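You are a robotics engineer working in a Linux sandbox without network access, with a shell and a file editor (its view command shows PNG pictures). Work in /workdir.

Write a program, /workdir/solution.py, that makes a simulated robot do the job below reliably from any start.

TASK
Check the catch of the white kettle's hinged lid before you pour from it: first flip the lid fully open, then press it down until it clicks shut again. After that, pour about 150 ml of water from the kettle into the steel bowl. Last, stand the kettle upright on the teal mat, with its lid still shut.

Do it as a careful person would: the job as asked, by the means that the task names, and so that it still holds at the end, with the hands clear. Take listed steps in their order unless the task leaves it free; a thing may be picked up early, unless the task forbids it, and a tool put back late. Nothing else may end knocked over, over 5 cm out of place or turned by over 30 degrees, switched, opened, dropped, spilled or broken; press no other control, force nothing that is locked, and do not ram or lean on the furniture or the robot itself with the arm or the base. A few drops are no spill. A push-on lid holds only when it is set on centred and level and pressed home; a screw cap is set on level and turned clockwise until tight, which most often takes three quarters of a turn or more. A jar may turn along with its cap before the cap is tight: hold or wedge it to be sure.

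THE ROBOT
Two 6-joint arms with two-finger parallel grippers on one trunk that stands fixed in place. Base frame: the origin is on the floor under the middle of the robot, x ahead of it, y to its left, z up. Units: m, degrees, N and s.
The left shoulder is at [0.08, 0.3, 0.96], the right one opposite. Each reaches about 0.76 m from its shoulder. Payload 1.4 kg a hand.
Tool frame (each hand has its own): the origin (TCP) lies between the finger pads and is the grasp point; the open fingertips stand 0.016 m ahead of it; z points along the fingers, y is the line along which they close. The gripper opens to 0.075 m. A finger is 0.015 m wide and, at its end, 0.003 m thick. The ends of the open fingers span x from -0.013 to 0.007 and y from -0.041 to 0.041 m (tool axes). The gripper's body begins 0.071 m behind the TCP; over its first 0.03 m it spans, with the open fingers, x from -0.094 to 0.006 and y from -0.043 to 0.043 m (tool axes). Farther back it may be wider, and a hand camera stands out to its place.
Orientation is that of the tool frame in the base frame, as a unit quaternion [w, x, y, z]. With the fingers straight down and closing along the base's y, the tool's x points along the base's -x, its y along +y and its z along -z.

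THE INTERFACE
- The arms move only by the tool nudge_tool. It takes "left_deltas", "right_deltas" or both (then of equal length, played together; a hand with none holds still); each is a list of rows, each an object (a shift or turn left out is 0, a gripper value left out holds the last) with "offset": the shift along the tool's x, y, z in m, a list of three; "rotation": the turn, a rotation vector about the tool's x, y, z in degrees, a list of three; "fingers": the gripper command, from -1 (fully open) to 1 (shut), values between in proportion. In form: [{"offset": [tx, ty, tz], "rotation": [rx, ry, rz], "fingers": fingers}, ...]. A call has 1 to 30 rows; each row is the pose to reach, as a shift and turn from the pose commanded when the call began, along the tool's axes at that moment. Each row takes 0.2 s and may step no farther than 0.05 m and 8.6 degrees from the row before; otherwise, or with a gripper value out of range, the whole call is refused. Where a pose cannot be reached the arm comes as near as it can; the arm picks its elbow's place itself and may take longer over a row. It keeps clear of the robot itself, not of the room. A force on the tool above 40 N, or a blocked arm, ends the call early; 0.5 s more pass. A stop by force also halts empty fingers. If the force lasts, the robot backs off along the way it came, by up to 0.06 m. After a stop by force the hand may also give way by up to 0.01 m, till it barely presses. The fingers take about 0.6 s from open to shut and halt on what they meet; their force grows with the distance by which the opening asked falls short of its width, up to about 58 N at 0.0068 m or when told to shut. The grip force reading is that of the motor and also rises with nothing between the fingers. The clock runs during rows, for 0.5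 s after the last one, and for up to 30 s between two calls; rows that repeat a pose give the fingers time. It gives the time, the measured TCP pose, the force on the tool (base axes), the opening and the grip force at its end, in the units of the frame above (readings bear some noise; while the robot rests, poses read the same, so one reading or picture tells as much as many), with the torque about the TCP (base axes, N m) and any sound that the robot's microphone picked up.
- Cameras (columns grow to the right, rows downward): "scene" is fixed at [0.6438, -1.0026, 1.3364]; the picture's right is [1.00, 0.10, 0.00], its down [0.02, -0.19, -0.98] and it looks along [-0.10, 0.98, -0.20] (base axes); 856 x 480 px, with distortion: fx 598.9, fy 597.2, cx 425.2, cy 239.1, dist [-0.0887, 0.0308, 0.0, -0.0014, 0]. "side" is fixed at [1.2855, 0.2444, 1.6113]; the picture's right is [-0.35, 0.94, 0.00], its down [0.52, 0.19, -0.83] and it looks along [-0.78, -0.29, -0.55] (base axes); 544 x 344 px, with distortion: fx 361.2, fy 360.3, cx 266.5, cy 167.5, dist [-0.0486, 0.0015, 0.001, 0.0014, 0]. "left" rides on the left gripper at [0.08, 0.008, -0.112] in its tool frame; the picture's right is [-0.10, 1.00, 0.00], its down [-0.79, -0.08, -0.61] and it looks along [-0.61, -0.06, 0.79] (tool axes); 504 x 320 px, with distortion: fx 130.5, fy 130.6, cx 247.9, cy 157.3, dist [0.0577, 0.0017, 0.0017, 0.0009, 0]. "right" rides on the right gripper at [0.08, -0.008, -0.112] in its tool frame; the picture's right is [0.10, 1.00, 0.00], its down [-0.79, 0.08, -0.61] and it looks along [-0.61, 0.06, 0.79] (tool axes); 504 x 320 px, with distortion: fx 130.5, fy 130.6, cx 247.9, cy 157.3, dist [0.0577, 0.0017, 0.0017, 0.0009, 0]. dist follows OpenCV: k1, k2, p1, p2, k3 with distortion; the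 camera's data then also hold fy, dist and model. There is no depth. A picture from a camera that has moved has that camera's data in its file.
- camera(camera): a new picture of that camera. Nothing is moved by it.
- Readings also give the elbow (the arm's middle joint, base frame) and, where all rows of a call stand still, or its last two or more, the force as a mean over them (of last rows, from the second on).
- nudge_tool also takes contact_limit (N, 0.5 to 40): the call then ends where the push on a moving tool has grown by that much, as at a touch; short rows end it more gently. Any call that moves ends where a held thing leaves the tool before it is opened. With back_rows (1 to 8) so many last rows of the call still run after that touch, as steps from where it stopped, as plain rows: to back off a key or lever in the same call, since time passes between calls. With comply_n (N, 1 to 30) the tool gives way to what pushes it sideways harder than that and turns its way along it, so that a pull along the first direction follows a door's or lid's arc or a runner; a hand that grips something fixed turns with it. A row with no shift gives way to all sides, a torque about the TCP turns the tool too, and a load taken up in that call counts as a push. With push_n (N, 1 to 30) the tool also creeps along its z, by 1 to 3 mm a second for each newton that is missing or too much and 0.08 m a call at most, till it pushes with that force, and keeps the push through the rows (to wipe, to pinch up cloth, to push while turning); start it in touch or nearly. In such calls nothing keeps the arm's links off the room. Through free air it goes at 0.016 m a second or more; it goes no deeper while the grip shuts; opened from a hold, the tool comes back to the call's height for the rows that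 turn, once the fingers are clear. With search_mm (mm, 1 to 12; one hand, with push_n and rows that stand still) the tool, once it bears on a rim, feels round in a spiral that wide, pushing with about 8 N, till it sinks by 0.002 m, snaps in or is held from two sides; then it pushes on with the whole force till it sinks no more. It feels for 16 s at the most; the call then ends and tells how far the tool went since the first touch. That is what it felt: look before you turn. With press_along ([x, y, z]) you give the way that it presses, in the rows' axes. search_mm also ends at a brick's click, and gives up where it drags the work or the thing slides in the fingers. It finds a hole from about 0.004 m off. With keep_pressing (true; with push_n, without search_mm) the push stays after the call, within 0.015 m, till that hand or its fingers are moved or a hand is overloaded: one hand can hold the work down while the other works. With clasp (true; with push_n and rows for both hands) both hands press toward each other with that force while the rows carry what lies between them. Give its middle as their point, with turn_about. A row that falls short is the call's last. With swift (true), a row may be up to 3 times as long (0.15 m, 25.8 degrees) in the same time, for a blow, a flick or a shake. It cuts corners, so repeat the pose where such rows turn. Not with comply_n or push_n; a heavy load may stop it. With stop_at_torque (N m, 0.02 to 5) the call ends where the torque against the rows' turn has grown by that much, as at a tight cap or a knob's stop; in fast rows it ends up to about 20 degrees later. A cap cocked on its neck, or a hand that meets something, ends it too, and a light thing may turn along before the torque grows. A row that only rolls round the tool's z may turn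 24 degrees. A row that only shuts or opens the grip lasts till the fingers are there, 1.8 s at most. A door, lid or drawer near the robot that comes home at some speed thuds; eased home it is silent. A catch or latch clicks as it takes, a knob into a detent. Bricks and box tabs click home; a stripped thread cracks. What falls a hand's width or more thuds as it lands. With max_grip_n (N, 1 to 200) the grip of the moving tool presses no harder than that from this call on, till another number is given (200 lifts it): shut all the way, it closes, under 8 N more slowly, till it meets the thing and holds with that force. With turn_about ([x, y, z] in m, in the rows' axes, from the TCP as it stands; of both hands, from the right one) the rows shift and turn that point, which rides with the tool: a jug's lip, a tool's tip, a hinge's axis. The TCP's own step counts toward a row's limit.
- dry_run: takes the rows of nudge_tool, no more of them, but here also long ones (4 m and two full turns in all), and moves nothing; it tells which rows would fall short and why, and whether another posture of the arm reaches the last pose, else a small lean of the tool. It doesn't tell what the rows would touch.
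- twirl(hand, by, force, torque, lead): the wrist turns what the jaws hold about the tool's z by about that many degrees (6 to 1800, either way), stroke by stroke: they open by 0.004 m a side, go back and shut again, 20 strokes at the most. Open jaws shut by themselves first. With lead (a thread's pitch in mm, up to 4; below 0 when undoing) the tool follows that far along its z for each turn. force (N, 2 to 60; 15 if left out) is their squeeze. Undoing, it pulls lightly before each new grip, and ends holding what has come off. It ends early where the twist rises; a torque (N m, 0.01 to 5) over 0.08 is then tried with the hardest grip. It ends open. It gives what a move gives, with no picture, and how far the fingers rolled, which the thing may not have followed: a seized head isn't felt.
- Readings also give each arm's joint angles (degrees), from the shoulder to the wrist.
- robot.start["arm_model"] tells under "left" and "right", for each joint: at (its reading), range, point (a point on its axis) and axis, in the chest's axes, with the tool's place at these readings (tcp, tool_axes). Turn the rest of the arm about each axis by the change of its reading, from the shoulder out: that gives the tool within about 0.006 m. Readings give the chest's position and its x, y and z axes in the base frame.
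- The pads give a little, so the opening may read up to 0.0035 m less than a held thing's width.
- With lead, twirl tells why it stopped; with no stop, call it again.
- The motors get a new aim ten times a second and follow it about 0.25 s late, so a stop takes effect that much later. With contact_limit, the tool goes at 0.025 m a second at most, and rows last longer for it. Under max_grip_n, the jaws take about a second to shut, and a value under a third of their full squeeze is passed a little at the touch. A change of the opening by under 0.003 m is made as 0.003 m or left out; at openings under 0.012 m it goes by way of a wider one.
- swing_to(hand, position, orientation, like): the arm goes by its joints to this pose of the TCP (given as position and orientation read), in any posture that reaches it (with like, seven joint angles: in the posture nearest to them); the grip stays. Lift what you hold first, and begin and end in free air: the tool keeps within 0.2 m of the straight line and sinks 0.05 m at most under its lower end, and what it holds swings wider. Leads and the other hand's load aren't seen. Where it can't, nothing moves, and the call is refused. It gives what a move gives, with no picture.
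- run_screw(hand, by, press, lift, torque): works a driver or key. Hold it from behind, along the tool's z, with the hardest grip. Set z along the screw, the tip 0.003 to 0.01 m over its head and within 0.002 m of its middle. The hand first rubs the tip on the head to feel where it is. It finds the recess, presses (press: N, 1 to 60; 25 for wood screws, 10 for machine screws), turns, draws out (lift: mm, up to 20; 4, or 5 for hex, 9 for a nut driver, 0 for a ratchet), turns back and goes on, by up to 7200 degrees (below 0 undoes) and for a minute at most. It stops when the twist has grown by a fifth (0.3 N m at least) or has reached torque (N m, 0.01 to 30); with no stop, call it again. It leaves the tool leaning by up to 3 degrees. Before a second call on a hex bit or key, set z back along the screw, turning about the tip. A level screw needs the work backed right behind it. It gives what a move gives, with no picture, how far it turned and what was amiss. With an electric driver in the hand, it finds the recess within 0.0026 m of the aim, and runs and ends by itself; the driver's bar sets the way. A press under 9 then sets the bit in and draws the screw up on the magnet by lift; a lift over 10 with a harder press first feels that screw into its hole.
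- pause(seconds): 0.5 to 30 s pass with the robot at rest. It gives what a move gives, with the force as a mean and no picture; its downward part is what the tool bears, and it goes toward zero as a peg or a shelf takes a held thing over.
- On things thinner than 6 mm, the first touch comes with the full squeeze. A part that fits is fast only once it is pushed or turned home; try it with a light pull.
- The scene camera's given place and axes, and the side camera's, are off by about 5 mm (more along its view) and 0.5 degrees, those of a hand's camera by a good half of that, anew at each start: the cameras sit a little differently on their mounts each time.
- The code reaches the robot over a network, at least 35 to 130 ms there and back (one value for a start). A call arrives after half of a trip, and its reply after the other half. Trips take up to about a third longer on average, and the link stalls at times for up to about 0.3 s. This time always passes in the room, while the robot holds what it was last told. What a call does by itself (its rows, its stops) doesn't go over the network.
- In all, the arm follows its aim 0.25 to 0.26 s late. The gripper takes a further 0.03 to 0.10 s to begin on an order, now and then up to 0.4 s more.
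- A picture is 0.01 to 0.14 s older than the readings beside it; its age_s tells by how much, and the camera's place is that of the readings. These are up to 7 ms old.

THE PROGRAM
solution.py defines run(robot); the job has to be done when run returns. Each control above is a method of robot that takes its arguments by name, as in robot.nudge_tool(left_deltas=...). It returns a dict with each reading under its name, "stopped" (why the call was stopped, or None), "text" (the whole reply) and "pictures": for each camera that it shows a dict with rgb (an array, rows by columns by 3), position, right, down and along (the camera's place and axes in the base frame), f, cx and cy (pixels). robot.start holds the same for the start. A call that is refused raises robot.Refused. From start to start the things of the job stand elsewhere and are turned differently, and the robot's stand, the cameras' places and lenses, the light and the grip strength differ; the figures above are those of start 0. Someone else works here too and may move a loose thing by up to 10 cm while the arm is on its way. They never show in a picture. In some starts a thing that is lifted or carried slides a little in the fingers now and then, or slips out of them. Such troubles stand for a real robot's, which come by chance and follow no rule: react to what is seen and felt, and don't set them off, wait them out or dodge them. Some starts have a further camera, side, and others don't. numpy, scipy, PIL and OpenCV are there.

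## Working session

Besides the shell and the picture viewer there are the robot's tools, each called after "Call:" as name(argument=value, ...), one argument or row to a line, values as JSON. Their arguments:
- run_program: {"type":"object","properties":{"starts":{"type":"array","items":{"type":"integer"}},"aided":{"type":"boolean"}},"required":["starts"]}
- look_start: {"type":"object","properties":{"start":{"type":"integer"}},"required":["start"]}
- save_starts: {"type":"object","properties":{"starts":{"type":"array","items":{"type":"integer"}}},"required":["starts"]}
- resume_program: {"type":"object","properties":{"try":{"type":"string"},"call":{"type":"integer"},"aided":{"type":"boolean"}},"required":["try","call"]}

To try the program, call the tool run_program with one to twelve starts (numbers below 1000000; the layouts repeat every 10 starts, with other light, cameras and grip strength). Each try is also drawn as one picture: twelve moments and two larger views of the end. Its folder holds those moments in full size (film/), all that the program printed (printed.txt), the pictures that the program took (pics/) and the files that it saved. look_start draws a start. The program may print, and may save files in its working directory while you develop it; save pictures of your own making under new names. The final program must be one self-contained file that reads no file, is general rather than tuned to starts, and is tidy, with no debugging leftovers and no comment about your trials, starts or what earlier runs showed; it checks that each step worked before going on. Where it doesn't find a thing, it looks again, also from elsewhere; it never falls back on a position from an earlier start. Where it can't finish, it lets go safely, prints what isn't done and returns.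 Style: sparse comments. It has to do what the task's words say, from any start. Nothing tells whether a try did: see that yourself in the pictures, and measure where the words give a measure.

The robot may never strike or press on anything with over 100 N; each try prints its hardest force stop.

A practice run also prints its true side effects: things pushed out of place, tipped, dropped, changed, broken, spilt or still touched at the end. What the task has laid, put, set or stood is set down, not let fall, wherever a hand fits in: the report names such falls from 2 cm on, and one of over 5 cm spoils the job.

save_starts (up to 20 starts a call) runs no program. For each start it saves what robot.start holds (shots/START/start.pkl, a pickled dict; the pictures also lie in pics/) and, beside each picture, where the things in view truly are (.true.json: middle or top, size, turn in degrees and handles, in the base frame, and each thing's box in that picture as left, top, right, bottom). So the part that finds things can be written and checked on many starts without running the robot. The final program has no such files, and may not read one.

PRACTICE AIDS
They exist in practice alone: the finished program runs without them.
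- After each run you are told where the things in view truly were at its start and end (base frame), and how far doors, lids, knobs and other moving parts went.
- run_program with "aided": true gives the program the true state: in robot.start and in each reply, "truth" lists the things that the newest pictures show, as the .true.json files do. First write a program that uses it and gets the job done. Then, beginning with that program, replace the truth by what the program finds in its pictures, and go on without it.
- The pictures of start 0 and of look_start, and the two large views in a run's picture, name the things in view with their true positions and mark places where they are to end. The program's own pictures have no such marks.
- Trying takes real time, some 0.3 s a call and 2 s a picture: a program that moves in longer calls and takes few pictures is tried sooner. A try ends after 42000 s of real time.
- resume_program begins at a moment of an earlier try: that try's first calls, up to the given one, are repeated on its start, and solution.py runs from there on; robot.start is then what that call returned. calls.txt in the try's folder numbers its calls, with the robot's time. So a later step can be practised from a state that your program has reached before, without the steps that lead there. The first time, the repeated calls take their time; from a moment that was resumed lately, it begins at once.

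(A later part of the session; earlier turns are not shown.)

Call:
run_program(
  starts=[100,101,142,103,104,215,106,107,108,109,173,165],
  aided=true,
)

```text
start 100: the program ran to its end; ended at 271 s after 291 calls; force stops 0; side effects: none; picture: runs/044_start100/film.png
truly, at the start (base frame, m): kettle lid middle [0.467, 0.134, 1.099], turned to -0.0 degrees (shut 0.0, open 82.0); kettle middle [0.495, 0.133, 0.998], turned -3.0 degrees; steel mixing bowl middle [0.498, -0.248, 0.962], turned 97.0 degrees; silicone mat middle [0.749, 0.045, 0.903], turned 90.0 degrees; silicone spatula middle [0.468, -0.531, 0.906], turned -90.0 degrees; kettle switch middle [0.515, 0.035, 0.922], turned to -0.0 degrees (shut 0.0, open 14.0); medium glass beaker middle [0.701, 0.24, 0.947], turned -102.0 degrees; rinsing beaker middle [0.724, 0.367, 0.963], turned -82.0 degrees
truly, at the end (base frame, m): kettle lid middle [0.749, 0.032, 1.105], turned to -0.0 degrees (shut 0.0, open 82.0); kettle middle [0.724, 0.02, 1.004], turned -153.0 degrees; steel mixing bowl middle [0.498, -0.248, 0.962], turned 97.0 degrees; silicone mat middle [0.749, 0.045, 0.903], turned 90.0 degrees; silicone spatula middle [0.468, -0.531, 0.906], turned -90.0 degrees
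truly, parts that move: kettle lid turns from 0 (shut) to 82 (open) degrees: -0 at the start, -0 to 82 on the way, -0 at the end; kettle switch turns from 0 (shut) to 14 (open) degrees: -0 at the start, -0 to -0 on the way, 0 at the end; blender run button slides from 0 (shut) to 3 (open) mm: -0 at the start, -0 to -0 on the way, -0 at the end; blender speed switch slides from 0 (shut) to 13 (open) mm: 0 at the start, 0 to 0 on the way, 0 at the end
[ 182.6   300 #184] WEIGH [11.65 11.34 11.40 11.40 11.22 11.42 11.48 11.34] 11.38
[ 271.1   445 #290] OFF 0.004
Done, with about 150 ml poured.

start 101: the program ran to its end; ended at 248 s after 265 calls; force stops 0; side effects: none; picture: runs/044_start101/film.png
truly, at the start (base frame, m): kettle lid middle [0.472, 0.164, 1.099], turned to -0.0 degrees (shut 0.0, open 82.0); kettle middle [0.491, 0.144, 0.998], turned -45.0 degrees; steel mixing bowl middle [0.498, -0.234, 0.962], turned -78.0 degrees; silicone mat middle [0.7, 0.044, 0.903], turned -90.0 degrees; silicone spatula middle [0.468, -0.531, 0.906], turned -90.0 degrees; kettle switch middle [0.44, 0.058, 0.922], turned to -0.0 degrees (shut 0.0, open 14.0); medium glass beaker middle [0.701, 0.223, 0.947], turned -102.0 degrees; rinsing beaker middle [0.724, 0.35, 0.963], turned -82.0 degrees; cream jar lid middle [0.665, -0.55, 0.949], turned -80.0 degrees
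truly, at the end (base frame, m): kettle lid middle [0.69, 0.042, 1.105], turned to -0.0 degrees (shut 0.0, open 82.0); kettle middle [0.663, 0.036, 1.004], turned -165.0 degrees; steel mixing bowl middle [0.498, -0.234, 0.962], turned -78.0 degrees; silicone mat middle [0.7, 0.044, 0.903], turned -90.0 degrees; silicone spatula middle [0.468, -0.531, 0.906], turned -90.0 degrees
truly, parts that move: kettle lid turns from 0 (shut) to 82 (open) degrees: -0 at the start, -0 to 82 on the way, -0 at the end; kettle switch turns from 0 (shut) to 14 (open) degrees: -0 at the start, -0 to -0 on the way, 0 at the end
[ 152.9   243 #156] WEIGH [11.22 11.06 11.27 11.20 11.10 11.19 11.26 11.10] 11.19
[ 247.4   400 #265] OFF 0.005
Done, with about 150 ml poured.

start 142: the program ran to its end; ended at 270 s after 306 calls; force stops 0; side effects: none; picture: runs/044_start142/film.png
truly, at the start (base frame, m): kettle lid middle [0.484, 0.241, 1.099], turned to -0.0 degrees (shut 0.0, open 82.0); kettle middle [0.456, 0.24, 0.998], turned -177.0 degrees; steel mixing bowl middle [0.546, -0.155, 0.962], turned -142.0 degrees; silicone mat middle [0.713, 0.143, 0.903], turned 102.0 degrees; silicone spatula middle [0.468, -0.481, 0.906], turned -90.0 degrees; kettle switch middle [0.427, 0.336, 0.922], turned to -0.0 degrees (shut 0.0, open 14.0); cream jar lid middle [0.665, -0.5, 0.949], turned -80.0 degrees; cream jar middle [0.665, -0.5, 0.926], turned -80.0 degrees; cream jar lid middle [0.645, -0.625, 0.949], turned -60.0 degrees
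truly, at the end (base frame, m): kettle lid middle [0.708, 0.14, 1.105], turned to -0.0 degrees (shut 0.0, open 82.0); kettle middle [0.68, 0.134, 1.004], turned -167.0 degrees; steel mixing bowl middle [0.546, -0.155, 0.962], turned -142.0 degrees; silicone mat middle [0.713, 0.143, 0.903], turned 102.0 degrees; silicone spatula middle [0.468, -0.481, 0.906], turned -90.0 degrees
truly, parts that move: kettle lid turns from 0 (shut) to 82 (open) degrees: -0 at the start, -0 to 82 on the way, -0 at the end; kettle switch turns from 0 (shut) to 14 (open) degrees: -0 at the start, -0 to -0 on the way, 0 at the end
[ 121.9   192 #134] WEIGH [10.99 10.98 10.83 11.13 10.68 10.72 10.77 11.12] 10.88
Trying again: the left arm was stopped (stopped in row 9 (left hand): the arm was blocked (hand on something o
[ 223.7   503 #252] OFF 0.048
[ 269.4   570 #305] OFF 0.004
Done, with about 150 ml poured.

start 103: the program ran to its end; ended at 170 s after 198 calls; force stops 0; side effects: none; picture: runs/044_start103/film.png
truly, at the start (base frame, m): kettle lid middle [0.448, 0.152, 1.099], turned to -0.0 degrees (shut 0.0, open 82.0); kettle middle [0.42, 0.159, 0.998], turned 167.0 degrees; steel mixing bowl middle [0.582, -0.218, 0.962], turned 85.0 degrees; silicone mat middle [0.743, 0.044, 0.903], turned -3.0 degrees; kettle switch middle [0.419, 0.259, 0.922], turned to -0.0 degrees (shut 0.0, open 14.0); silicone spatula middle [0.468, -0.531, 0.906], turned -90.0 degrees; medium glass beaker middle [0.701, 0.248, 0.947], turned -102.0 degrees; rinsing beaker middle [0.724, 0.375, 0.963], turned -82.0 degrees; cream jar lid middle [0.665, -0.55, 0.949], turned -80.0 degrees
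truly, at the end (base frame, m): kettle lid middle [0.736, 0.05, 1.105], turned to -0.0 degrees (shut 0.0, open 82.0); kettle middle [0.712, 0.036, 1.004], turned -149.0 degrees; steel mixing bowl middle [0.582, -0.218, 0.962], turned 85.0 degrees; silicone mat middle [0.743, 0.044, 0.903], turned -3.0 degrees; silicone spatula middle [0.468, -0.531, 0.906], turned -90.0 degrees
truly, parts that move: kettle lid turns from 0 (shut) to 82 (open) degrees: -0 at the start, -0 to 82 on the way, -0 at the end; kettle switch turns from 0 (shut) to 14 (open) degrees: -0 at the start, -0 to -0 on the way, 0 at the end
[  96.9   172 #112] WEIGH [11.59 11.04 11.00 11.03 11.23 11.03 11.01 11.10] 11.07
[ 169.4   287 #198] OFF 0.011
Done, with about 150 ml poured.

start 104: the program ran to its end; ended at 161 s after 176 calls; force stops 0; side effects: none; picture: runs/044_start104/film.png
truly, at the start (base frame, m): kettle lid middle [0.493, 0.021, 1.099], turned to -0.0 degrees (shut 0.0, open 82.0); kettle middle [0.484, -0.006, 0.998], turned -109.0 degrees; steel mixing bowl middle [0.51, -0.353, 0.962], turned 2.0 degrees; silicone mat middle [0.7, -0.058, 0.903], turned -90.0 degrees; silicone spatula middle [0.468, -0.631, 0.906], turned -90.0 degrees; kettle switch middle [0.384, 0.004, 0.922], turned to -0.0 degrees (shut 0.0, open 14.0); rinsing beaker middle [0.724, 0.248, 0.963], turned -82.0 degrees; medium glass beaker middle [0.701, 0.121, 0.947], turned -102.0 degrees
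truly, at the end (base frame, m): kettle lid middle [0.69, -0.047, 1.105], turned to -0.0 degrees (shut 0.0, open 82.0); kettle middle [0.672, -0.026, 1.004], turned 133.0 degrees; steel mixing bowl middle [0.51, -0.353, 0.962], turned 2.0 degrees; silicone mat middle [0.7, -0.058, 0.903], turned -90.0 degrees; silicone spatula middle [0.468, -0.631, 0.906], turned -90.0 degrees
truly, parts that move: kettle lid turns from 0 (shut) to 82 (open) degrees: -0 at the start, -0 to 82 on the way, -0 at the end; kettle switch turns from 0 (shut) to 14 (open) degrees: -0 at the start, -0 to -0 on the way, 0 at the end
[ 126.4   213 #135] WEIGH [11.44 11.22 11.12 11.18 11.19 11.17 11.10 11.17] 11.16
[ 160.7   269 #176] OFF 0.013
Done, with about 150 ml poured.

start 215: the program ran to its end; ended at 199 s after 241 calls; force stops 0; side effects: none; picture: runs/044_start215/film.png
truly, at the start (base frame, m): kettle lid middle [0.439, 0.095, 1.099], turned to -0.0 degrees (shut 0.0, open 82.0); kettle middle [0.433, 0.123, 0.998], turned 103.0 degrees; steel mixing bowl middle [0.455, -0.21, 0.962], turned -177.0 degrees; silicone mat middle [0.716, -0.019, 0.903], turned 9.0 degrees; kettle switch middle [0.522, 0.168, 0.922], turned to -0.0 degrees (shut 0.0, open 14.0); silicone spatula middle [0.468, -0.581, 0.906], turned -90.0 degrees; medium glass beaker middle [0.701, 0.188, 0.947], turned -102.0 degrees; rinsing beaker middle [0.724, 0.315, 0.963], turned -82.0 degrees
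truly, at the end (base frame, m): kettle lid middle [0.725, -0.02, 1.105], turned to -0.0 degrees (shut 0.0, open 82.0); kettle middle [0.7, -0.033, 1.004], turned -153.0 degrees; steel mixing bowl middle [0.455, -0.21, 0.962], turned -177.0 degrees; silicone mat middle [0.716, -0.019, 0.903], turned 9.0 degrees; silicone spatula middle [0.468, -0.581, 0.906], turned -90.0 degrees
truly, parts that move: kettle lid turns from 0 (shut) to 82 (open) degrees: -0 at the start, -0 to 82 on the way, -0 at the end; kettle switch turns from 0 (shut) to 14 (open) degrees: -0 at the start, -0 to -0 on the way, 0 at the end; blender run button slides from 0 (shut) to 3 (open) mm: -0 at the start, -0 to -0 on the way, -0 at the end
[ 116.2   196 #137] WEIGH [11.42 10.98 11.05 11.19 10.75 11.18 11.00 11.07] 11.04
[ 198.8   322 #241] OFF 0.016
Done, with about 150 ml poured.

start 106: the program ran to its end; ended at 179 s after 212 calls; force stops 0; side effects: none; picture: runs/044_start106/film.png
truly, at the start (base frame, m): kettle lid middle [0.543, 0.227, 1.099], turned to -0.0 degrees (shut 0.0, open 82.0); kettle middle [0.542, 0.199, 0.998], turned -90.0 degrees; steel mixing bowl middle [0.478, -0.252, 0.962], turned -101.0 degrees; silicone mat middle [0.754, 0.14, 0.903], turned -175.0 degrees; kettle switch middle [0.446, 0.174, 0.922], turned to -0.0 degrees (shut 0.0, open 14.0); silicone spatula middle [0.468, -0.581, 0.906], turned -90.0 degrees; medium glass beaker middle [0.701, 0.315, 0.947], turned -102.0 degrees; rinsing beaker middle [0.724, 0.442, 0.963], turned -82.0 degrees
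truly, at the end (base frame, m): kettle lid middle [0.751, 0.135, 1.105], turned to -0.0 degrees (shut 0.0, open 82.0); kettle middle [0.728, 0.118, 1.004], turned -142.0 degrees; steel mixing bowl middle [0.478, -0.252, 0.962], turned -101.0 degrees; silicone mat middle [0.754, 0.14, 0.903], turned -175.0 degrees; silicone spatula middle [0.468, -0.581, 0.906], turned -90.0 degrees
truly, parts that move: kettle lid turns from 0 (shut) to 82 (open) degrees: -0 at the start, -0 to 82 on the way, -0 at the end; kettle switch turns from 0 (shut) to 14 (open) degrees: -0 at the start, -0 to -0 on the way, 0 at the end
[ 110.2   186 #127] WEIGH [10.90 11.25 10.94 11.16 10.86 10.98 10.86 11.25] 11.01
[ 178.7   301 #212] OFF 0.007
Done, with about 150 ml poured.

start 107: the program ran to its end; ended at 238 s after 283 calls; force stops 0; side effects: none; picture: runs/044_start107/film.png
truly, at the start (base frame, m): kettle lid middle [0.424, 0.178, 1.099], turned to -0.0 degrees (shut 0.0, open 82.0); kettle middle [0.417, 0.15, 0.998], turned -102.0 degrees; steel mixing bowl middle [0.461, -0.22, 0.962], turned -34.0 degrees; silicone mat middle [0.709, 0.119, 0.903], turned -155.0 degrees; kettle switch middle [0.318, 0.148, 0.922], turned to -0.0 degrees (shut 0.0, open 14.0); silicone spatula middle [0.468, -0.581, 0.906], turned -90.0 degrees; medium glass beaker middle [0.701, 0.312, 0.947], turned -102.0 degrees; rinsing beaker middle [0.724, 0.439, 0.963], turned -82.0 degrees
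truly, at the end (base frame, m): kettle lid middle [0.698, 0.1, 1.105], turned to -0.0 degrees (shut 0.0, open 82.0); kettle middle [0.674, 0.085, 1.004], turned -146.0 degrees; steel mixing bowl middle [0.461, -0.22, 0.962], turned -34.0 degrees; silicone mat middle [0.709, 0.119, 0.903], turned -155.0 degrees; silicone spatula middle [0.468, -0.581, 0.906], turned -90.0 degrees
truly, parts that move: kettle lid turns from 0 (shut) to 82 (open) degrees: -0 at the start, -0 to 82 on the way, -0 at the end; kettle switch turns from 0 (shut) to 14 (open) degrees: -0 at the start, -0 to -0 on the way, 0 at the end
Trying again: the kettle has slid in the fingers.
[ 155.0   238 #179] WEIGH [11.64 11.63 11.61 11.54 11.60 11.52 11.50 11.69] 11.57
[ 237.9   379 #283] OFF 0.015
Done, with about 150 ml poured.

start 108: the program ran to its end; ended at 194 s after 223 calls; force stops 0; side effects: none; picture: runs/044_start108/film.png
truly, at the start (base frame, m): kettle lid middle [0.459, 0.247, 1.099], turned to -0.0 degrees (shut 0.0, open 82.0); kettle middle [0.455, 0.219, 0.998], turned -97.0 degrees; steel mixing bowl middle [0.561, -0.165, 0.962], turned 1.0 degrees; silicone mat middle [0.734, 0.19, 0.903], turned -23.0 degrees; kettle switch middle [0.357, 0.206, 0.922], turned to -0.0 degrees (shut 0.0, open 14.0); silicone spatula middle [0.468, -0.481, 0.906], turned -90.0 degrees; medium glass beaker middle [0.654, 0.379, 0.947], turned -102.0 degrees; cream jar lid middle [0.665, -0.5, 0.949], turned -80.0 degrees; cream jar middle [0.665, -0.5, 0.926], turned -80.0 degrees; cream jar lid middle [0.645, -0.625, 0.949], turned -60.0 degrees
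truly, at the end (base frame, m): kettle lid middle [0.725, 0.185, 1.105], turned to -0.0 degrees (shut 0.0, open 82.0); kettle middle [0.703, 0.167, 1.004], turned -140.0 degrees; steel mixing bowl middle [0.561, -0.165, 0.962], turned 1.0 degrees; silicone mat middle [0.734, 0.19, 0.903], turned -23.0 degrees; silicone spatula middle [0.468, -0.481, 0.906], turned -90.0 degrees
truly, parts that move: kettle lid turns from 0 (shut) to 82 (open) degrees: -0 at the start, -0 to 82 on the way, -0 at the end; kettle switch turns from 0 (shut) to 14 (open) degrees: -0 at the start, -0 to -0 on the way, 0 at the end
[ 110.5   180 #122] WEIGH [11.41 10.88 11.09 11.00 11.02 11.08 11.02 11.08] 11.05
[ 193.6   309 #223] OFF 0.017
Done, with about 150 ml poured.

start 109: the program ran to its end; ended at 270 s after 338 calls; force stops 0; side effects: none; picture: runs/044_start109/film.png
truly, at the start (base frame, m): kettle lid middle [0.5, 0.165, 1.099], turned to -0.0 degrees (shut 0.0, open 82.0); kettle middle [0.476, 0.151, 0.998], turned -150.0 degrees; steel mixing bowl middle [0.647, -0.166, 0.962], turned 154.0 degrees; silicone mat middle [0.7, 0.171, 0.903], turned -90.0 degrees; kettle switch middle [0.406, 0.222, 0.922], turned to -0.0 degrees (shut 0.0, open 14.0); silicone spatula middle [0.468, -0.581, 0.906], turned -90.0 degrees; medium glass beaker middle [0.701, 0.35, 0.947], turned -102.0 degrees
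truly, at the end (base frame, m): kettle lid middle [0.698, 0.169, 1.105], turned to -0.0 degrees (shut 0.0, open 82.0); kettle middle [0.673, 0.156, 1.004], turned -152.0 degrees; steel mixing bowl middle [0.647, -0.166, 0.962], turned 154.0 degrees; silicone mat middle [0.7, 0.171, 0.903], turned -90.0 degrees; silicone spatula middle [0.468, -0.581, 0.906], turned -90.0 degrees
truly, parts that move: kettle lid turns from 0 (shut) to 82 (open) degrees: -0 at the start, -0 to 82 on the way, -0 at the end; kettle switch turns from 0 (shut) to 14 (open) degrees: -0 at the start, -0 to -0 on the way, 0 at the end
[ 111.8   184 #129] WEIGH [11.13 10.91 10.79 10.89 10.42 11.03 10.56 10.94] 10.77
Trying again: the mat is not to be seen.
Trying again: the mat is not to be seen.
Trying again: the mat is not to be seen.
Trying again: the mat is not to be seen.
Trying again: the mat is not to be seen.
Not done: stand the kettle on the mat. Reason: the mat is not to be seen.

start 173: the program ran to its end; ended at 224 s after 262 calls; force stops 0; side effects: none; picture: runs/044_start173/film.png
truly, at the start (base frame, m): kettle lid middle [0.448, 0.152, 1.099], turned to -0.0 degrees (shut 0.0, open 82.0); kettle middle [0.42, 0.159, 0.998], turned 167.0 degrees; steel mixing bowl middle [0.582, -0.218, 0.962], turned 85.0 degrees; silicone mat middle [0.743, 0.044, 0.903], turned -3.0 degrees; kettle switch middle [0.419, 0.259, 0.922], turned to -0.0 degrees (shut 0.0, open 14.0); silicone spatula middle [0.468, -0.531, 0.906], turned -90.0 degrees; medium glass beaker middle [0.701, 0.248, 0.947], turned -102.0 degrees; rinsing beaker middle [0.724, 0.375, 0.963], turned -82.0 degrees; cream jar lid middle [0.665, -0.55, 0.949], turned -80.0 degrees
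truly, at the end (base frame, m): kettle lid middle [0.733, 0.04, 1.105], turned to -0.0 degrees (shut 0.0, open 82.0); kettle middle [0.707, 0.031, 1.004], turned -159.0 degrees; steel mixing bowl middle [0.582, -0.218, 0.962], turned 85.0 degrees; silicone mat middle [0.743, 0.044, 0.903], turned -3.0 degrees; silicone spatula middle [0.468, -0.531, 0.906], turned -90.0 degrees
truly, parts that move: kettle lid turns from 0 (shut) to 82 (open) degrees: -0 at the start, -0 to 82 on the way, -0 at the end; kettle switch turns from 0 (shut) to 14 (open) degrees: -0 at the start, -0 to -0 on the way, 0 at the end; blender run button slides from 0 (shut) to 3 (open) mm: -0 at the start, -0 to -0 on the way, -0 at the end
Trying again: the kettle has slid in the fingers.
[ 138.2   224 #158] WEIGH [11.19 10.96 10.83 10.94 10.96 10.94 10.96 10.78] 10.9
[ 223.7   360 #262] OFF 0.008
Done, with about 150 ml poured.

start 165: the program ran to its end; ended at 237 s after 258 calls; force stops 0; side effects: none; picture: runs/044_start165/film.png
truly, at the start (base frame, m): kettle lid middle [0.439, 0.095, 1.099], turned to -0.0 degrees (shut 0.0, open 82.0); kettle middle [0.433, 0.123, 0.998], turned 103.0 degrees; steel mixing bowl middle [0.455, -0.21, 0.962], turned -177.0 degrees; silicone mat middle [0.716, -0.019, 0.903], turned 9.0 degrees; kettle switch middle [0.522, 0.168, 0.922], turned to -0.0 degrees (shut 0.0, open 14.0); silicone spatula middle [0.468, -0.581, 0.906], turned -90.0 degrees; medium glass beaker middle [0.701, 0.188, 0.947], turned -102.0 degrees; rinsing beaker middle [0.724, 0.315, 0.963], turned -82.0 degrees
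truly, at the end (base frame, m): kettle lid middle [0.713, -0.016, 1.105], turned to -0.0 degrees (shut 0.0, open 82.0); kettle middle [0.686, -0.023, 1.004], turned -164.0 degrees; steel mixing bowl middle [0.455, -0.21, 0.962], turned -177.0 degrees; silicone mat middle [0.716, -0.019, 0.903], turned 9.0 degrees; silicone spatula middle [0.468, -0.581, 0.906], turned -90.0 degrees
truly, parts that move: kettle lid turns from 0 (shut) to 82 (open) degrees: -0 at the start, -0 to 82 on the way, -0 at the end; kettle switch turns from 0 (shut) to 14 (open) degrees: -0 at the start, -0 to -0 on the way, 0 at the end
[ 149.4   236 #155] WEIGH [11.29 10.92 11.24 10.90 10.96 11.07 11.23 11.18] 11.1
[ 237.1   379 #257] OFF 0.004
Done, with about 150 ml poured.
```

```bash
cd /workdir/runs; grep -v "mount\|     go" 044_start142/log.txt | sed -n '/WEIGH/,$p' | cut -c1-260
```

```text
[ 121.9   192 #134] WEIGH [10.99 10.98 10.83 11.13 10.68 10.72 10.77 11.12] 10.88
[ 121.9   192 #135]   grip r 0.64 0.0206 held [ 0.126 -0.010  0.097] [ 0.06 -0.97 -0.23] com [ 0.0144 -0.1183 -0.0123] K [0.459 0.074 1.050] up [ 0.26 -0.65  0.71] W 11  lid -0.0 [0.51, -0.051, 1.195] yaw 114.0 tilt 43 foot 0.992
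[ 132.2   208 #147] == come_back gaps 0.0486 0.0206
[ 132.2   208 #147] == pour gaps 0.0486 0.0206
[ 132.2   209 #148] find mat [0.707 0.144 0.900] [0.81] [[0.713, 0.143, 0.903]]
[ 132.2   209 #148] stand left -160 14.8
[ 132.2   209 #148] stand right -165 -11.6
[ 132.2   210 #149]   grip r 0.65 0.0206 held [ 0.126 -0.009  0.097] [ 0.06 -0.98 -0.20] com [ 0.0156 -0.1174 -0.0129] K [0.445 0.195 1.071] up [-0.01  0.01  1.00] W 11  lid -0.0 [0.441, 0.197, 1.266] yaw -173.0 tilt 2 foot 1.06
[ 136.0   216 #154] over [0.459 0.263 0.900] carried [0.456 0.263 0.956]  lid -0.0 [0.455, 0.259, 1.147] yaw -152.0 tilt 2 foot 0.944
[ 136.0   216 #154] == bring_over gaps 0.0486 0.0206
[ 136.0   217 #155]   grip r 0.7 0.0206 held [ 0.125 -0.009  0.097] [ 0.06 -0.98 -0.19] com [ 0.0155 -0.1168 -0.0133] K [0.456 0.261 0.956] up [-0.01  0.00  1.00] W 11  lid -0.0 [0.455, 0.259, 1.147] yaw -152.0 tilt 2 foot 0.944
[ 137.9   220 #158]   grip r 0.65 0.0206 held [ 0.125 -0.009  0.100] [ 0.05 -0.97 -0.23] com [ 0.0160 -0.1174 -0.0099] K [0.458 0.270 0.931] up [-0.01 -0.05  1.00] W 11  lid -0.0 [0.457, 0.26, 1.123] yaw -152.0 tilt 2 foot 0.919
[ 141.2   226 #163]   grip r 0.67 0.0206 held [ 0.124 -0.010  0.100] [ 0.05 -0.97 -0.22] com [ 0.0167 -0.1169 -0.0108] K [0.454 0.262 0.906] up [ 0.01 -0.00  1.00] W 11  lid -0.0 [0.458, 0.259, 1.101] yaw -152.0 tilt 2 foot 0.9
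[ 142.7   229 #164] == set_down gaps 0.0486 0.0206
[ 146.7   233 #167] == withdraw gaps 0.0486 0.0486
[ 151.1   239 #169] find kettle [0.456 0.256 0.900] [0.66]  lid -0.0 [0.46, 0.255, 1.099] yaw -154.0 tilt 0 foot 0.9
[ 151.1   239 #169]    yaw -155
[ 164.5   252 #186]   sight l 0.82 K [0.464 0.258 0.906] yaw -152 up [-0.01  0.05] tool [ 0.106 -0.078  0.182]  lid -0.0 [0.46, 0.255, 1.099] yaw -154.0 tilt 0 foot 0.9
[ 166.4   254 #188]   sight l 0.77 K [0.459 0.262 0.907] yaw -152 up [0.00 0.02] tool [ 0.123 -0.066  0.103]  lid -0.0 [0.46, 0.255, 1.099] yaw -154.0 tilt 0 foot 0.9
[ 167.6   256 #190]   sight l 0.7 K [0.459 0.256 0.909] yaw -154 up [-0.01  0.04] tool [ 0.123 -0.030  0.096]  lid -0.0 [0.46, 0.255, 1.099] yaw -154.0 tilt 0 foot 0.9
[ 169.7   258 #193]   sight l 0.71 K [0.456 0.255 0.908] yaw -153 up [0.00 0.03] tool [0.123 0.009 0.092]  lid -0.0 [0.46, 0.255, 1.099] yaw -154.0 tilt 0 foot 0.9
[ 173.2   264 #197]   grip l 0.71 0.021 held [0.125 0.011 0.090] [ 0.01  0.96 -0.27] com [ 0.0045  0.1173 -0.0099] K [0.456 0.253 0.908] up [0.00 0.04 1.00] W 11  lid -0.0 [0.46, 0.254, 1.099] yaw -153.0 tilt 0 foot 0.9
[ 173.2   264 #197] calibrated [ 0.3  0.5  0.8  0.4  1.4 -2.4]
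[ 173.2   264 #197] == take_handle gaps 0.021 0.0486
[ 173.2   265 #198]   grip l 0.76 0.021 held [0.125 0.011 0.090] [ 0.02  0.97 -0.26] com [ 0.0045  0.1173 -0.0102] K [0.456 0.259 0.900] up [ 0.00 -0.00  1.00] W 11  lid -0.0 [0.46, 0.254, 1.099] yaw -153.0 tilt 0 foot 0.9
[ 179.3   275 #206]   grip l 0.78 0.021 held [0.125 0.011 0.090] [ 0.02  0.96 -0.27] com [ 0.0072  0.1171 -0.0098] K [0.459 0.258 0.955] up [0.00 0.01 1.00] W 11  lid -0.0 [0.462, 0.255, 1.148] yaw -152.0 tilt 1 foot 0.947
[ 179.3   275 #206] == lift gaps 0.021 0.0486
[ 179.3   275 #206] == pass_to gaps 0.021 0.0486
[ 179.3   275 #206] stand left -160 15.3
[ 179.3   276 #207]   grip l 0.77 0.021 held [0.125 0.011 0.090] [ 0.02  0.96 -0.27] com [ 0.0072  0.1171 -0.0098] K [0.459 0.258 0.955] up [0.01 0.01 1.00] W 11  lid -0.0 [0.462, 0.255, 1.148] yaw -152.0 tilt 1 foot 0.947
[ 186.7   423 #216] over [0.707 0.144 0.906] carried [0.721 0.147 1.004]  lid -0.0 [0.713, 0.029, 1.114] yaw 163.0 tilt 33 foot 0.888
[ 186.7   423 #216] == bring_over gaps 0.0217 0.0486
[ 186.7   426 #217] find mat [0.707 0.144 0.900] [0.66] [[0.713, 0.143, 0.903]]
[ 186.7   434 #218]   grip l 0.51 0.0217 held [0.120 0.004 0.139] [-0.65  0.73  0.22] com [0.0564 0.0986 0.0571] K [0.723 0.125 0.948] up [-0.09 -0.48  0.87] W 11  lid -0.0 [0.713, 0.029, 1.114] yaw 163.0 tilt 33 foot 0.888
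[ 205.9   473 #239]   grip l 0.54 0.022 held [0.121 0.012 0.138] [-0.60  0.65  0.46] com [0.0682 0.1030 0.0327] K [0.685 0.163 0.938] up [ 0.16 -0.10  0.98] W 11  lid -0.0 [0.725, 0.132, 1.119] yaw -162.0 tilt 19 foot 0.896
[ 209.4   480 #241]   grip l 0.67 0.0217 held [ 0.130 -0.009  0.199] [-0.61  0.29  0.74] com [ 0.1256  0.1157 -0.0113] K [0.688 0.179 0.877] up [ 0.18 -0.38  0.91] W 11  lid -0.0 [0.72, 0.121, 1.119] yaw -160.0 tilt 19 foot 0.895
[ 213.7   487 #245] == set_down gaps 0.0217 0.0486
[ 218.9   496 #248] >> nudge_tool ['stopped in row 9 (left hand): the arm was blocked (hand on something outside); the commanded pose is now the measured one']
[ 218.9   496 #248] TROUBLE in withdraw the left arm was stopped (stopped in row 9 (left hand): the arm was blocked (hand on something outside); the commanded pose is now the measured one) best 0  lid -0.0 [0.72, 0.121, 1.119] yaw -160.0 tilt 19 foot 0.895
[ 218.9   496 #248] TROUBLE in move_to_mat the left arm was stopped (stopped in row 9 (left hand): the arm was blocked (hand on something outside); the commanded pose is now the measured one) best 0  lid -0.0 [0.72, 0.121, 1.119] yaw -160.0 tilt 19 foot 0.895
[ 218.9   496 #248] TROUBLE in stand_on_mat the left arm was stopped (stopped in row 9 (left hand): the arm was blocked (hand on something outside); the commanded pose is now the measured one) best 0  lid -0.0 [0.72, 0.121, 1.119] yaw -160.0 tilt 19 foot 0.895
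Trying again: the left arm was stopped (stopped in row 9 (left hand): the arm was blocked (hand on something outside); the commanded pose is now the measured one).
[ 218.9   496 #248] == withdraw gaps 0.0486 0.0486
[ 222.9   499 #249] == withdraw gaps 0.0486 0.0486
[ 223.7   501 #251] find bowl [ 0.545 -0.157  0.900] [0.84] [[0.546, -0.155, 0.962]]
[ 223.7   502 #251] find kettle [0.668 0.171 0.900] [0.65]  lid -0.0 [0.673, 0.167, 1.105] yaw -166.0 tilt 0 foot 0.906
[ 223.7   502 #251]    yaw -165
[ 223.7   502 #251] == start_over gaps 0.0486 0.0486
[ 223.7   503 #252] find kettle [0.669 0.170 0.900] [0.65]  lid -0.0 [0.673, 0.167, 1.105] yaw -166.0 tilt 0 foot 0.906
[ 223.7   503 #252]    yaw -165
[ 223.7   503 #252] find mat [0.708 0.144 0.900] [0.82] [[0.714, 0.143, 0.903]]
[ 223.7   503 #252] OFF 0.048
[ 223.7   503 #252] stand left -160 14.8
[ 223.7   503 #252] stand right -165 -11.6
[ 228.0   507 #254]   sight l 0.77 K [0.671 0.163 0.915] yaw -165 up [-0.00  0.05] tool [ 0.148 -0.081  0.188]  lid -0.0 [0.673, 0.167, 1.105] yaw -166.0 tilt 0 foot 0.906
[ 230.4   509 #257]   sight l 0.75 K [0.671 0.165 0.917] yaw -168 up [-0.01  0.05] tool [ 0.128 -0.062  0.105]  lid -0.0 [0.673, 0.167, 1.105] yaw -166.0 tilt 0 foot 0.906
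[ 231.6   511 #259]   sight l 0.72 K [0.668 0.168 0.915] yaw -166 up [0.01 0.04] tool [ 0.127 -0.033  0.095]  lid -0.0 [0.673, 0.167, 1.105] yaw -166.0 tilt 0 foot 0.906
[ 236.0   515 #265]   sight l 0.73 K [0.669 0.164 0.916] yaw -166 up [-0.00  0.07] tool [0.125 0.010 0.088]  lid -0.0 [0.673, 0.167, 1.105] yaw -166.0 tilt 0 foot 0.906
[ 241.3   522 #272]   grip l 0.71 0.0206 held [0.124 0.013 0.095] [ 0.03  0.97 -0.25] com [ 0.0118  0.1168 -0.0116] K [0.669 0.168 0.905] up [-0.01  0.04  1.00] W 11  lid -0.0 [0.673, 0.167, 1.105] yaw -166.0 tilt 0 foot 0.906
[ 241.3   522 #272] calibrated [ 0.6  0.6  0.8  1.2  3.3 -2.6]
[ 241.3   522 #272] == take_handle gaps 0.0206 0.0486
[ 241.3   522 #273]   grip l 0.72 0.0206 held [0.124 0.011 0.095] [ 0.03  0.97 -0.25] com [ 0.0116  0.1169 -0.0112] K [0.669 0.171 0.900] up [-0.00  0.02  1.00] W 11  lid -0.0 [0.673, 0.167, 1.105] yaw -166.0 tilt 0 foot 0.906
[ 249.3   537 #282]   grip l 0.71 0.0213 held [0.121 0.008 0.116] [-0.18  0.98  0.04] com [0.0324 0.1134 0.0115] K [0.673 0.172 0.952] up [ 0.03 -0.25  0.97] W 11  lid -0.0 [0.678, 0.116, 1.144] yaw -180.0 tilt 15 foot 0.93
[ 249.3   537 #282] == lift gaps 0.0213 0.0486
[ 249.3   537 #282] == pass_to gaps 0.0213 0.0486
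[ 249.3   537 #282] stand left -165 18.3
[ 249.3   539 #283]   grip l 0.77 0.0213 held [0.120 0.010 0.117] [-0.20  0.98  0.04] com [0.0329 0.1135 0.0117] K [0.674 0.172 0.951] up [ 0.03 -0.25  0.97] W 11  lid -0.0 [0.678, 0.116, 1.144] yaw -180.0 tilt 15 foot 0.93
[ 254.6   547 #289] over [0.708 0.144 0.906] carried [0.707 0.147 0.952]  lid -0.0 [0.708, 0.137, 1.148] yaw -168.0 tilt 2 foot 0.946
[ 254.6   547 #289] == bring_over gaps 0.0213 0.0486
[ 254.6   548 #290] find mat [0.708 0.144 0.900] [0.82] [[0.713, 0.143, 0.903]]
[ 254.6   549 #291]   grip l 0.82 0.0213 held [0.120 0.012 0.117] [-0.22  0.98  0.03] com [0.0304 0.1141 0.0115] K [0.709 0.148 0.955] up [-0.02 -0.01  1.00] W 11  lid -0.0 [0.708, 0.137, 1.149] yaw -168.0 tilt 2 foot 0.947
[ 256.7   552 #294]   grip l 0.84 0.0213 held [0.119 0.013 0.118] [-0.22  0.97  0.04] com [0.0321 0.1134 0.0110] K [0.713 0.146 0.944] up [-0.03 -0.01  1.00] W 11  lid -0.0 [0.71, 0.136, 1.138] yaw -168.0 tilt 2 foot 0.935
[ 260.0   558 #299]   grip l 0.83 0.0213 held [0.120 0.013 0.118] [-0.22  0.97  0.03] com [0.0324 0.1135 0.0109] K [0.707 0.146 0.911] up [0.01 0.00 1.00] W 11  lid -0.0 [0.713, 0.137, 1.107] yaw -167.0 tilt 2 foot 0.905
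[ 261.8   561 #300] == set_down gaps 0.0213 0.0486
[ 266.2   567 #303] == withdraw gaps 0.049 0.0486
[ 269.4   569 #304] == move_to_mat gaps 0.049 0.0486
[ 269.4   570 #305] find kettle [0.704 0.143 0.900] [0.63]  lid -0.0 [0.708, 0.14, 1.105] yaw -167.0 tilt 0 foot 0.906
[ 269.4   570 #305]    yaw -165
[ 269.4   570 #305] find mat [0.708 0.143 0.900] [0.82] [[0.713, 0.143, 0.903]]
[ 269.4   570 #305] OFF 0.004
[ 269.4   570 #305] == stand_on_mat gaps 0.049 0.0486
Done, with about 150 ml poured.
```

```bash
cd /workdir/runs; grep -v "mount\|     go" 044_start109/log.txt | sed -n '/WEIGH/,$p' | cut -c1-220 | head -70; ls 044_start109/pics | grep png | tail -70 | tr '\n' ' '
```

```text
[ 111.8   184 #129] WEIGH [11.13 10.91 10.79 10.89 10.42 11.03 10.56 10.94] 10.77
[ 111.8   184 #130]   grip r 0.64 0.0208 held [ 0.127 -0.008  0.089] [ 0.07 -0.98 -0.21] com [ 0.0075 -0.1184 -0.0142] K [0.530 0.041 1.052] up [ 0.36 -0.60  0.71] W 11  lid -0.0 [0.609, -0.065, 1.192] yaw 126.0 tilt 45 
[ 119.6   196 #139] == come_back gaps 0.049 0.0208
[ 119.6   196 #139] == pour gaps 0.049 0.0208
[ 119.6   197 #140] find mat [0.698 0.172 0.900] [0.70] [[0.7, 0.171, 0.903]]
[ 119.6   197 #140] stand left -155 20.0
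[ 119.6   197 #140] stand right -165 -11.6
[ 119.6   198 #141]   grip r 0.75 0.0208 held [ 0.124 -0.009  0.088] [ 0.07 -0.97 -0.22] com [ 0.0056 -0.1158 -0.0145] K [0.446 0.136 1.073] up [-0.03 -0.03  1.00] W 11  lid -0.0 [0.444, 0.14, 1.261] yaw 166.0 tilt 2 foo
[ 124.2   205 #147] over [0.477 0.166 0.900] carried [0.481 0.167 0.958]  lid -0.0 [0.483, 0.173, 1.149] yaw -166.0 tilt 1 foot 0.949
[ 124.2   205 #147] == bring_over gaps 0.049 0.0208
[ 124.2   206 #148]   grip r 0.75 0.0208 held [ 0.126 -0.008  0.089] [ 0.06 -0.98 -0.21] com [ 0.0065 -0.1177 -0.0131] K [0.483 0.168 0.957] up [-0.03 -0.00  1.00] W 11  lid -0.0 [0.483, 0.173, 1.149] yaw -166.0 tilt 1 f
[ 126.0   209 #151]   grip r 0.7 0.0208 held [ 0.126 -0.008  0.088] [ 0.06 -0.98 -0.21] com [ 0.0062 -0.1178 -0.0128] K [0.485 0.171 0.944] up [-0.05 -0.03  1.00] W 11  lid -0.0 [0.481, 0.17, 1.136] yaw -166.0 tilt 3 foo
[ 129.3   215 #156]   grip r 0.72 0.0208 held [ 0.126 -0.007  0.088] [ 0.06 -0.97 -0.22] com [ 0.0059 -0.1178 -0.0130] K [0.477 0.165 0.905] up [-0.01 -0.00  1.00] W 11  lid -0.0 [0.482, 0.17, 1.1] yaw -166.0 tilt 1 foot
[ 131.0   217 #157] == set_down gaps 0.049 0.0208
[ 134.9   222 #160] == withdraw gaps 0.049 0.0488
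[ 139.1   226 #162] find kettle [0.479 0.173 0.900] [0.56]  lid -0.0 [0.48, 0.172, 1.099] yaw -166.0 tilt 0 foot 0.9
[ 139.1   226 #162]    yaw -170
[ 154.1   242 #181]   sight l 0.8 K [0.488 0.171 0.911] yaw -165 up [-0.03  0.04] tool [ 0.091 -0.088  0.179]  lid -0.0 [0.48, 0.172, 1.099] yaw -166.0 tilt 0 foot 0.9
[ 156.1   246 #183]   sight l 0.73 K [0.482 0.174 0.915] yaw -165 up [-0.03  0.02] tool [ 0.120 -0.065  0.098]  lid -0.0 [0.48, 0.172, 1.099] yaw -166.0 tilt 0 foot 0.9
[ 157.3   248 #185]   sight l 0.72 K [0.480 0.171 0.914] yaw -167 up [-0.03  0.02] tool [ 0.122 -0.031  0.095]  lid -0.0 [0.48, 0.172, 1.099] yaw -166.0 tilt 0 foot 0.9
[ 159.4   251 #188]   sight l 0.76 K [0.480 0.165 0.913] yaw -169 up [-0.04  0.06] tool [0.125 0.015 0.092]  lid -0.0 [0.48, 0.172, 1.099] yaw -166.0 tilt 0 foot 0.9
[ 161.1   254 #190]   grip l 0.73 0.021 held [0.124 0.013 0.090] [-0.02  0.96 -0.30] com [ 0.0044  0.1171 -0.0079] K [0.480 0.165 0.913] up [-0.04  0.05  1.00] W 11  lid -0.0 [0.479, 0.172, 1.099] yaw -166.0 tilt 0 foot 
[ 161.1   254 #190] calibrated [ 0.4  0.7 -0.1  1.4  3.0  0.3]
[ 161.1   254 #190] == take_handle gaps 0.021 0.0488
[ 161.1   254 #191]   grip l 0.74 0.021 held [0.124 0.013 0.090] [-0.01  0.96 -0.28] com [ 0.0044  0.1169 -0.0087] K [0.477 0.177 0.900] up [-0.00  0.01  1.00] W 11  lid -0.0 [0.479, 0.172, 1.099] yaw -166.0 tilt 0 foot 
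[ 167.0   266 #199]   grip l 0.77 0.0211 held [0.124 0.012 0.089] [ 0.00  0.96 -0.28] com [ 0.0044  0.1166 -0.0094] K [0.480 0.177 0.957] up [-0.01  0.00  1.00] W 11  lid -0.0 [0.482, 0.172, 1.149] yaw -166.0 tilt 0 foot
[ 167.0   266 #199] == lift gaps 0.0211 0.0488
[ 167.0   266 #199] == pass_to gaps 0.0211 0.0488
[ 167.0   266 #199] stand left -150 20.0
[ 167.0   267 #200]   grip l 0.79 0.0211 held [0.124 0.011 0.089] [ 0.01  0.96 -0.28] com [ 0.0041  0.1164 -0.0094] K [0.480 0.178 0.957] up [-0.01 -0.00  1.00] W 11  lid -0.0 [0.481, 0.172, 1.15] yaw -166.0 tilt 0 foot 
[ 174.1   280 #209] over [0.698 0.172 0.906] carried [0.703 0.173 0.968]  lid -0.0 [0.701, 0.167, 1.158] yaw -151.0 tilt 0 foot 0.958
[ 174.1   280 #209] == bring_over gaps 0.0211 0.0488
[ 174.1   282 #210] find mat [0.698 0.172 0.900] [0.60] [[0.7, 0.171, 0.903]]
[ 174.1   283 #211]   grip l 0.79 0.0211 held [0.124 0.010 0.089] [ 0.02  0.96 -0.27] com [ 0.0052  0.1165 -0.0092] K [0.702 0.173 0.967] up [-0.03 -0.00  1.00] W 11  lid -0.0 [0.701, 0.167, 1.158] yaw -151.0 tilt 0 foot
[ 176.2   287 #214]   grip l 0.77 0.0211 held [0.124 0.009 0.089] [ 0.02  0.96 -0.28] com [ 0.0048  0.1167 -0.0085] K [0.704 0.172 0.947] up [-0.05  0.01  1.00] W 11  lid -0.0 [0.7, 0.167, 1.137] yaw -151.0 tilt 1 foot 0
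[ 179.7   293 #219]   grip l 0.66 0.0211 held [0.126 0.007 0.088] [ 0.05  0.96 -0.27] com [ 0.0063  0.1179 -0.0098] K [0.695 0.175 0.913] up [0.02 0.01 1.00] W 11  lid -0.0 [0.701, 0.166, 1.107] yaw -152.0 tilt 1 foot 0.
[ 181.2   296 #220] == set_down gaps 0.021 0.0488
[ 185.2   302 #223] == withdraw gaps 0.049 0.0488
[ 188.2   305 #224] == move_to_mat gaps 0.049 0.0488
[ 188.2   306 #225] find kettle [0.697 0.174 0.900] [0.59]  lid -0.0 [0.698, 0.169, 1.105] yaw -152.0 tilt 0 foot 0.906
[ 188.2   306 #225]    yaw -150
[ 197.3   319 #240] TROUBLE in find the mat is not to be seen best 0.21  lid -0.0 [0.698, 0.169, 1.105] yaw -152.0 tilt 0 foot 0.906
[ 197.3   319 #240] TROUBLE in off_centre the mat is not to be seen best 0.21  lid -0.0 [0.698, 0.169, 1.105] yaw -152.0 tilt 0 foot 0.906
[ 197.3   319 #240] TROUBLE in stand_on_mat the mat is not to be seen best 0.21  lid -0.0 [0.698, 0.169, 1.105] yaw -152.0 tilt 0 foot 0.906
Trying again: the mat is not to be seen.
[ 197.3   319 #240] == withdraw gaps 0.049 0.0488
[ 200.0   321 #241] == withdraw gaps 0.049 0.0488
[ 201.3   323 #243] find bowl [ 0.650 -0.172  0.900] [0.73] [[0.647, -0.166, 0.962]]
[ 201.3   323 #243] find kettle [0.697 0.175 0.900] [0.59]  lid -0.0 [0.698, 0.169, 1.105] yaw -152.0 tilt 0 foot 0.906
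[ 201.3   323 #243]    yaw -150
[ 201.3   323 #243] == start_over gaps 0.049 0.0488
[ 201.3   324 #244] find kettle [0.697 0.175 0.900] [0.59]  lid -0.0 [0.698, 0.169, 1.105] yaw -152.0 tilt 0 foot 0.906
[ 201.3   324 #244]    yaw -150
[ 211.0   337 #259] TROUBLE in find the mat is not to be seen best 0.21  lid -0.0 [0.698, 0.169, 1.105] yaw -152.0 tilt 0 foot 0.906
[ 211.0   337 #259] TROUBLE in off_centre the mat is not to be seen best 0.21  lid -0.0 [0.698, 0.169, 1.105] yaw -152.0 tilt 0 foot 0.906
[ 211.0   337 #259] TROUBLE in stand_on_mat the mat is not to be seen best 0.21  lid -0.0 [0.698, 0.169, 1.105] yaw -152.0 tilt 0 foot 0.906
Trying again: the mat is not to be seen.
[ 211.0   337 #259] == withdraw gaps 0.049 0.0488
[ 213.7   339 #260] == withdraw gaps 0.049 0.0488
[ 215.1   341 #262] find bowl [ 0.650 -0.172  0.900] [0.73] [[0.647, -0.166, 0.962]]
[ 215.1   341 #262] find kettle [0.696 0.175 0.900] [0.59]  lid -0.0 [0.698, 0.169, 1.105] yaw -152.0 tilt 0 foot 0.906
[ 215.1   341 #262]    yaw -150
[ 215.1   341 #262] == start_over gaps 0.049 0.0488
[ 215.1   342 #263] find kettle [0.697 0.175 0.900] [0.59]  lid -0.0 [0.698, 0.169, 1.105] yaw -152.0 tilt 0 foot 0.906
[ 215.1   342 #263]    yaw -150
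[ 224.9   354 #278] TROUBLE in find the mat is not to be seen best 0.22  lid -0.0 [0.698, 0.169, 1.105] yaw -152.0 tilt 0 foot 0.906
[ 224.9   354 #278] TROUBLE in off_centre the mat is not to be seen best 0.22  lid -0.0 [0.698, 0.169, 1.105] yaw -152.0 tilt 0 foot 0.906
[ 224.9   354 #278] TROUBLE in stand_on_mat the mat is not to be seen best 0.22  lid -0.0 [0.698, 0.169, 1.105] yaw -152.0 tilt 0 foot 0.906
Trying again: the mat is not to be seen.
[ 224.9   354 #278] == withdraw gaps 0.049 0.0488
231_scene.png 232_left.png 235_left.png 240_left.png 247_scene.png 250_scene.png 251_left.png 252_right.png 255_scene.png 256_left.png 257_right.png 260_scene.png 261_left.png 262_right.png 265_scene.png 266_scene.png 269_scene.png 270_left.png 271_right.png 274_scene.png 275_left.png 276_right.png 279_scene.png 280_left.png 281_right.png 284_scene.png 285_scene.png 288_scene.png 289_left.png 290_right.png 293_scene.png 294_left.png 295_right.png 298_scene.png 299_left.png 300_right.png 303_scene.png 304_scene.png 307_scene.png 308_left.png 309_right.png 312_scene.png 313_left.png 314_right.png 317_scene.png 318_left.png 319_right.png 322_scene.png 323_scene.png 326_scene.png 327_left.png 328_right.png 331_scene.png 332_left.png 333_right.png 336_scene.png 337_left.png 338_right.png 341_scene.png 342_scene.png 345_scene.png 346_left.png 347_right.png 350_scene.png 351_left.png 352_right.png 355_scene.png 356_left.png 357_right.png 360_scene.png 
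```

View /workdir/runs/044_start142/film.png

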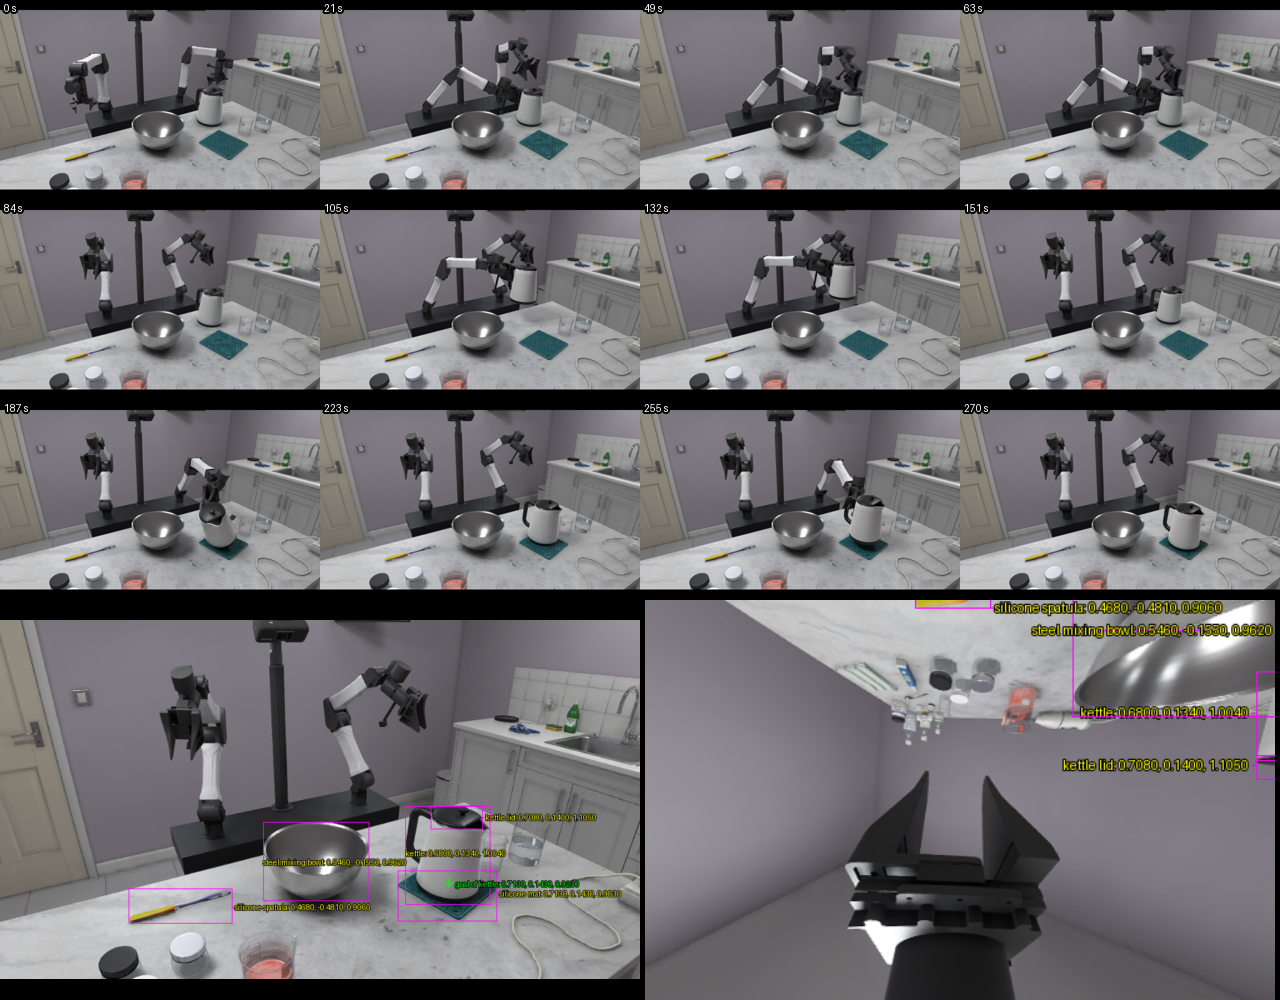

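```bash
cd /workdir/runs; grep -H "     go" 0{26,27,28,29,3,4}*_start*/log.txt 2>/dev/null | awk '{g=$NF; if (g>0.0235 && g<0.047 && $0 ~ /F -(7|8|9|10|11|12)\./) print}' | cut -c1-200 | head -30; sed -n '200,250p' 044_start142/calls.txt | cut -c1-200
```

```text
041_start161/log.txt:[ 129.8   303 #139]      go r F -11.0 at [0.3679 0.2341 1.0610] err [9. 3. 9.] lag [-0.1  5.1  3.3 11.6 -0.4  3.6] 0.0377
041_start165/log.txt:[ 133.8   317 #134]      go r F -11.0 at [0.3705 0.1992 1.0799] err [3. 2. 0.] lag [-0.0  4.5  3.4  8.5 -1.8  4.1] 0.0346
041_start168/log.txt:[ 184.9   424 #208]      go l F -11.0 at [0.3486 0.1709 1.0560] err [7. 2. 8.] lag [-0.1  2.3  3.8 11.2  1.9  3.8] 0.0348
044_start107/log.txt:[  96.0   150 #103]      go r F -11.0 at [0.3371 0.2451 1.0870] err [12.  5. 20.] lag [-0.3  5.1  2.4 10.7 -0.7  2.8] 0.0378
044_start142/log.txt:[ 247.2   533 #280]      go l F -11.0 at [0.5603 0.1264 1.0879] err [11.  0. 15.] lag [-0.1  4.2  3.8  6.6  3.1  4.6] 0.0434
200 175.1 s swing_to
201 175.9 s swing_to
202 176.8 s swing_to
203 177.6 s swing_to
204 178.4 s swing_to
205 179.3 s swing_to
206 179.3 s camera
207 179.5 s camera
208 180.4 s swing_to
209 181.3 s swing_to
210 182.2 s swing_to
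211 183.1 s swing_to
212 184.0 s swing_to
213 185.0 s swing_to
214 185.9 s swing_to
215 186.7 s swing_to
216 186.8 s camera
217 186.9 s camera
218 187.1 s camera
219 190.3 s swing_to
220 191.2 s swing_to
221 192.0 s swing_to
222 192.9 s swing_to
223 193.7 s swing_to
224 194.5 s swing_to
225 195.4 s swing_to
226 196.2 s swing_to
227 197.0 s swing_to
228 197.8 s swing_to
229 198.6 s swing_to
230 199.4 s swing_to
231 200.2 s swing_to
232 201.0 s swing_to
233 201.8 s swing_to
234 202.7 s swing_to
235 203.5 s swing_to
236 204.3 s swing_to
237 205.1 s swing_to
238 205.9 s swing_to
239 206.0 s camera
240 209.4 s nudge_tool
241 209.5 s camera
242 211.2 s swing_to
243 212.0 s swing_to
244 212.9 s swing_to
245 213.7 s swing_to
246 214.7 s nudge_tool
247 215.9 s nudge_tool
248 218.9 s nudge_tool
249 222.9 s nudge_tool
250 223.7 s nudge_tool
```

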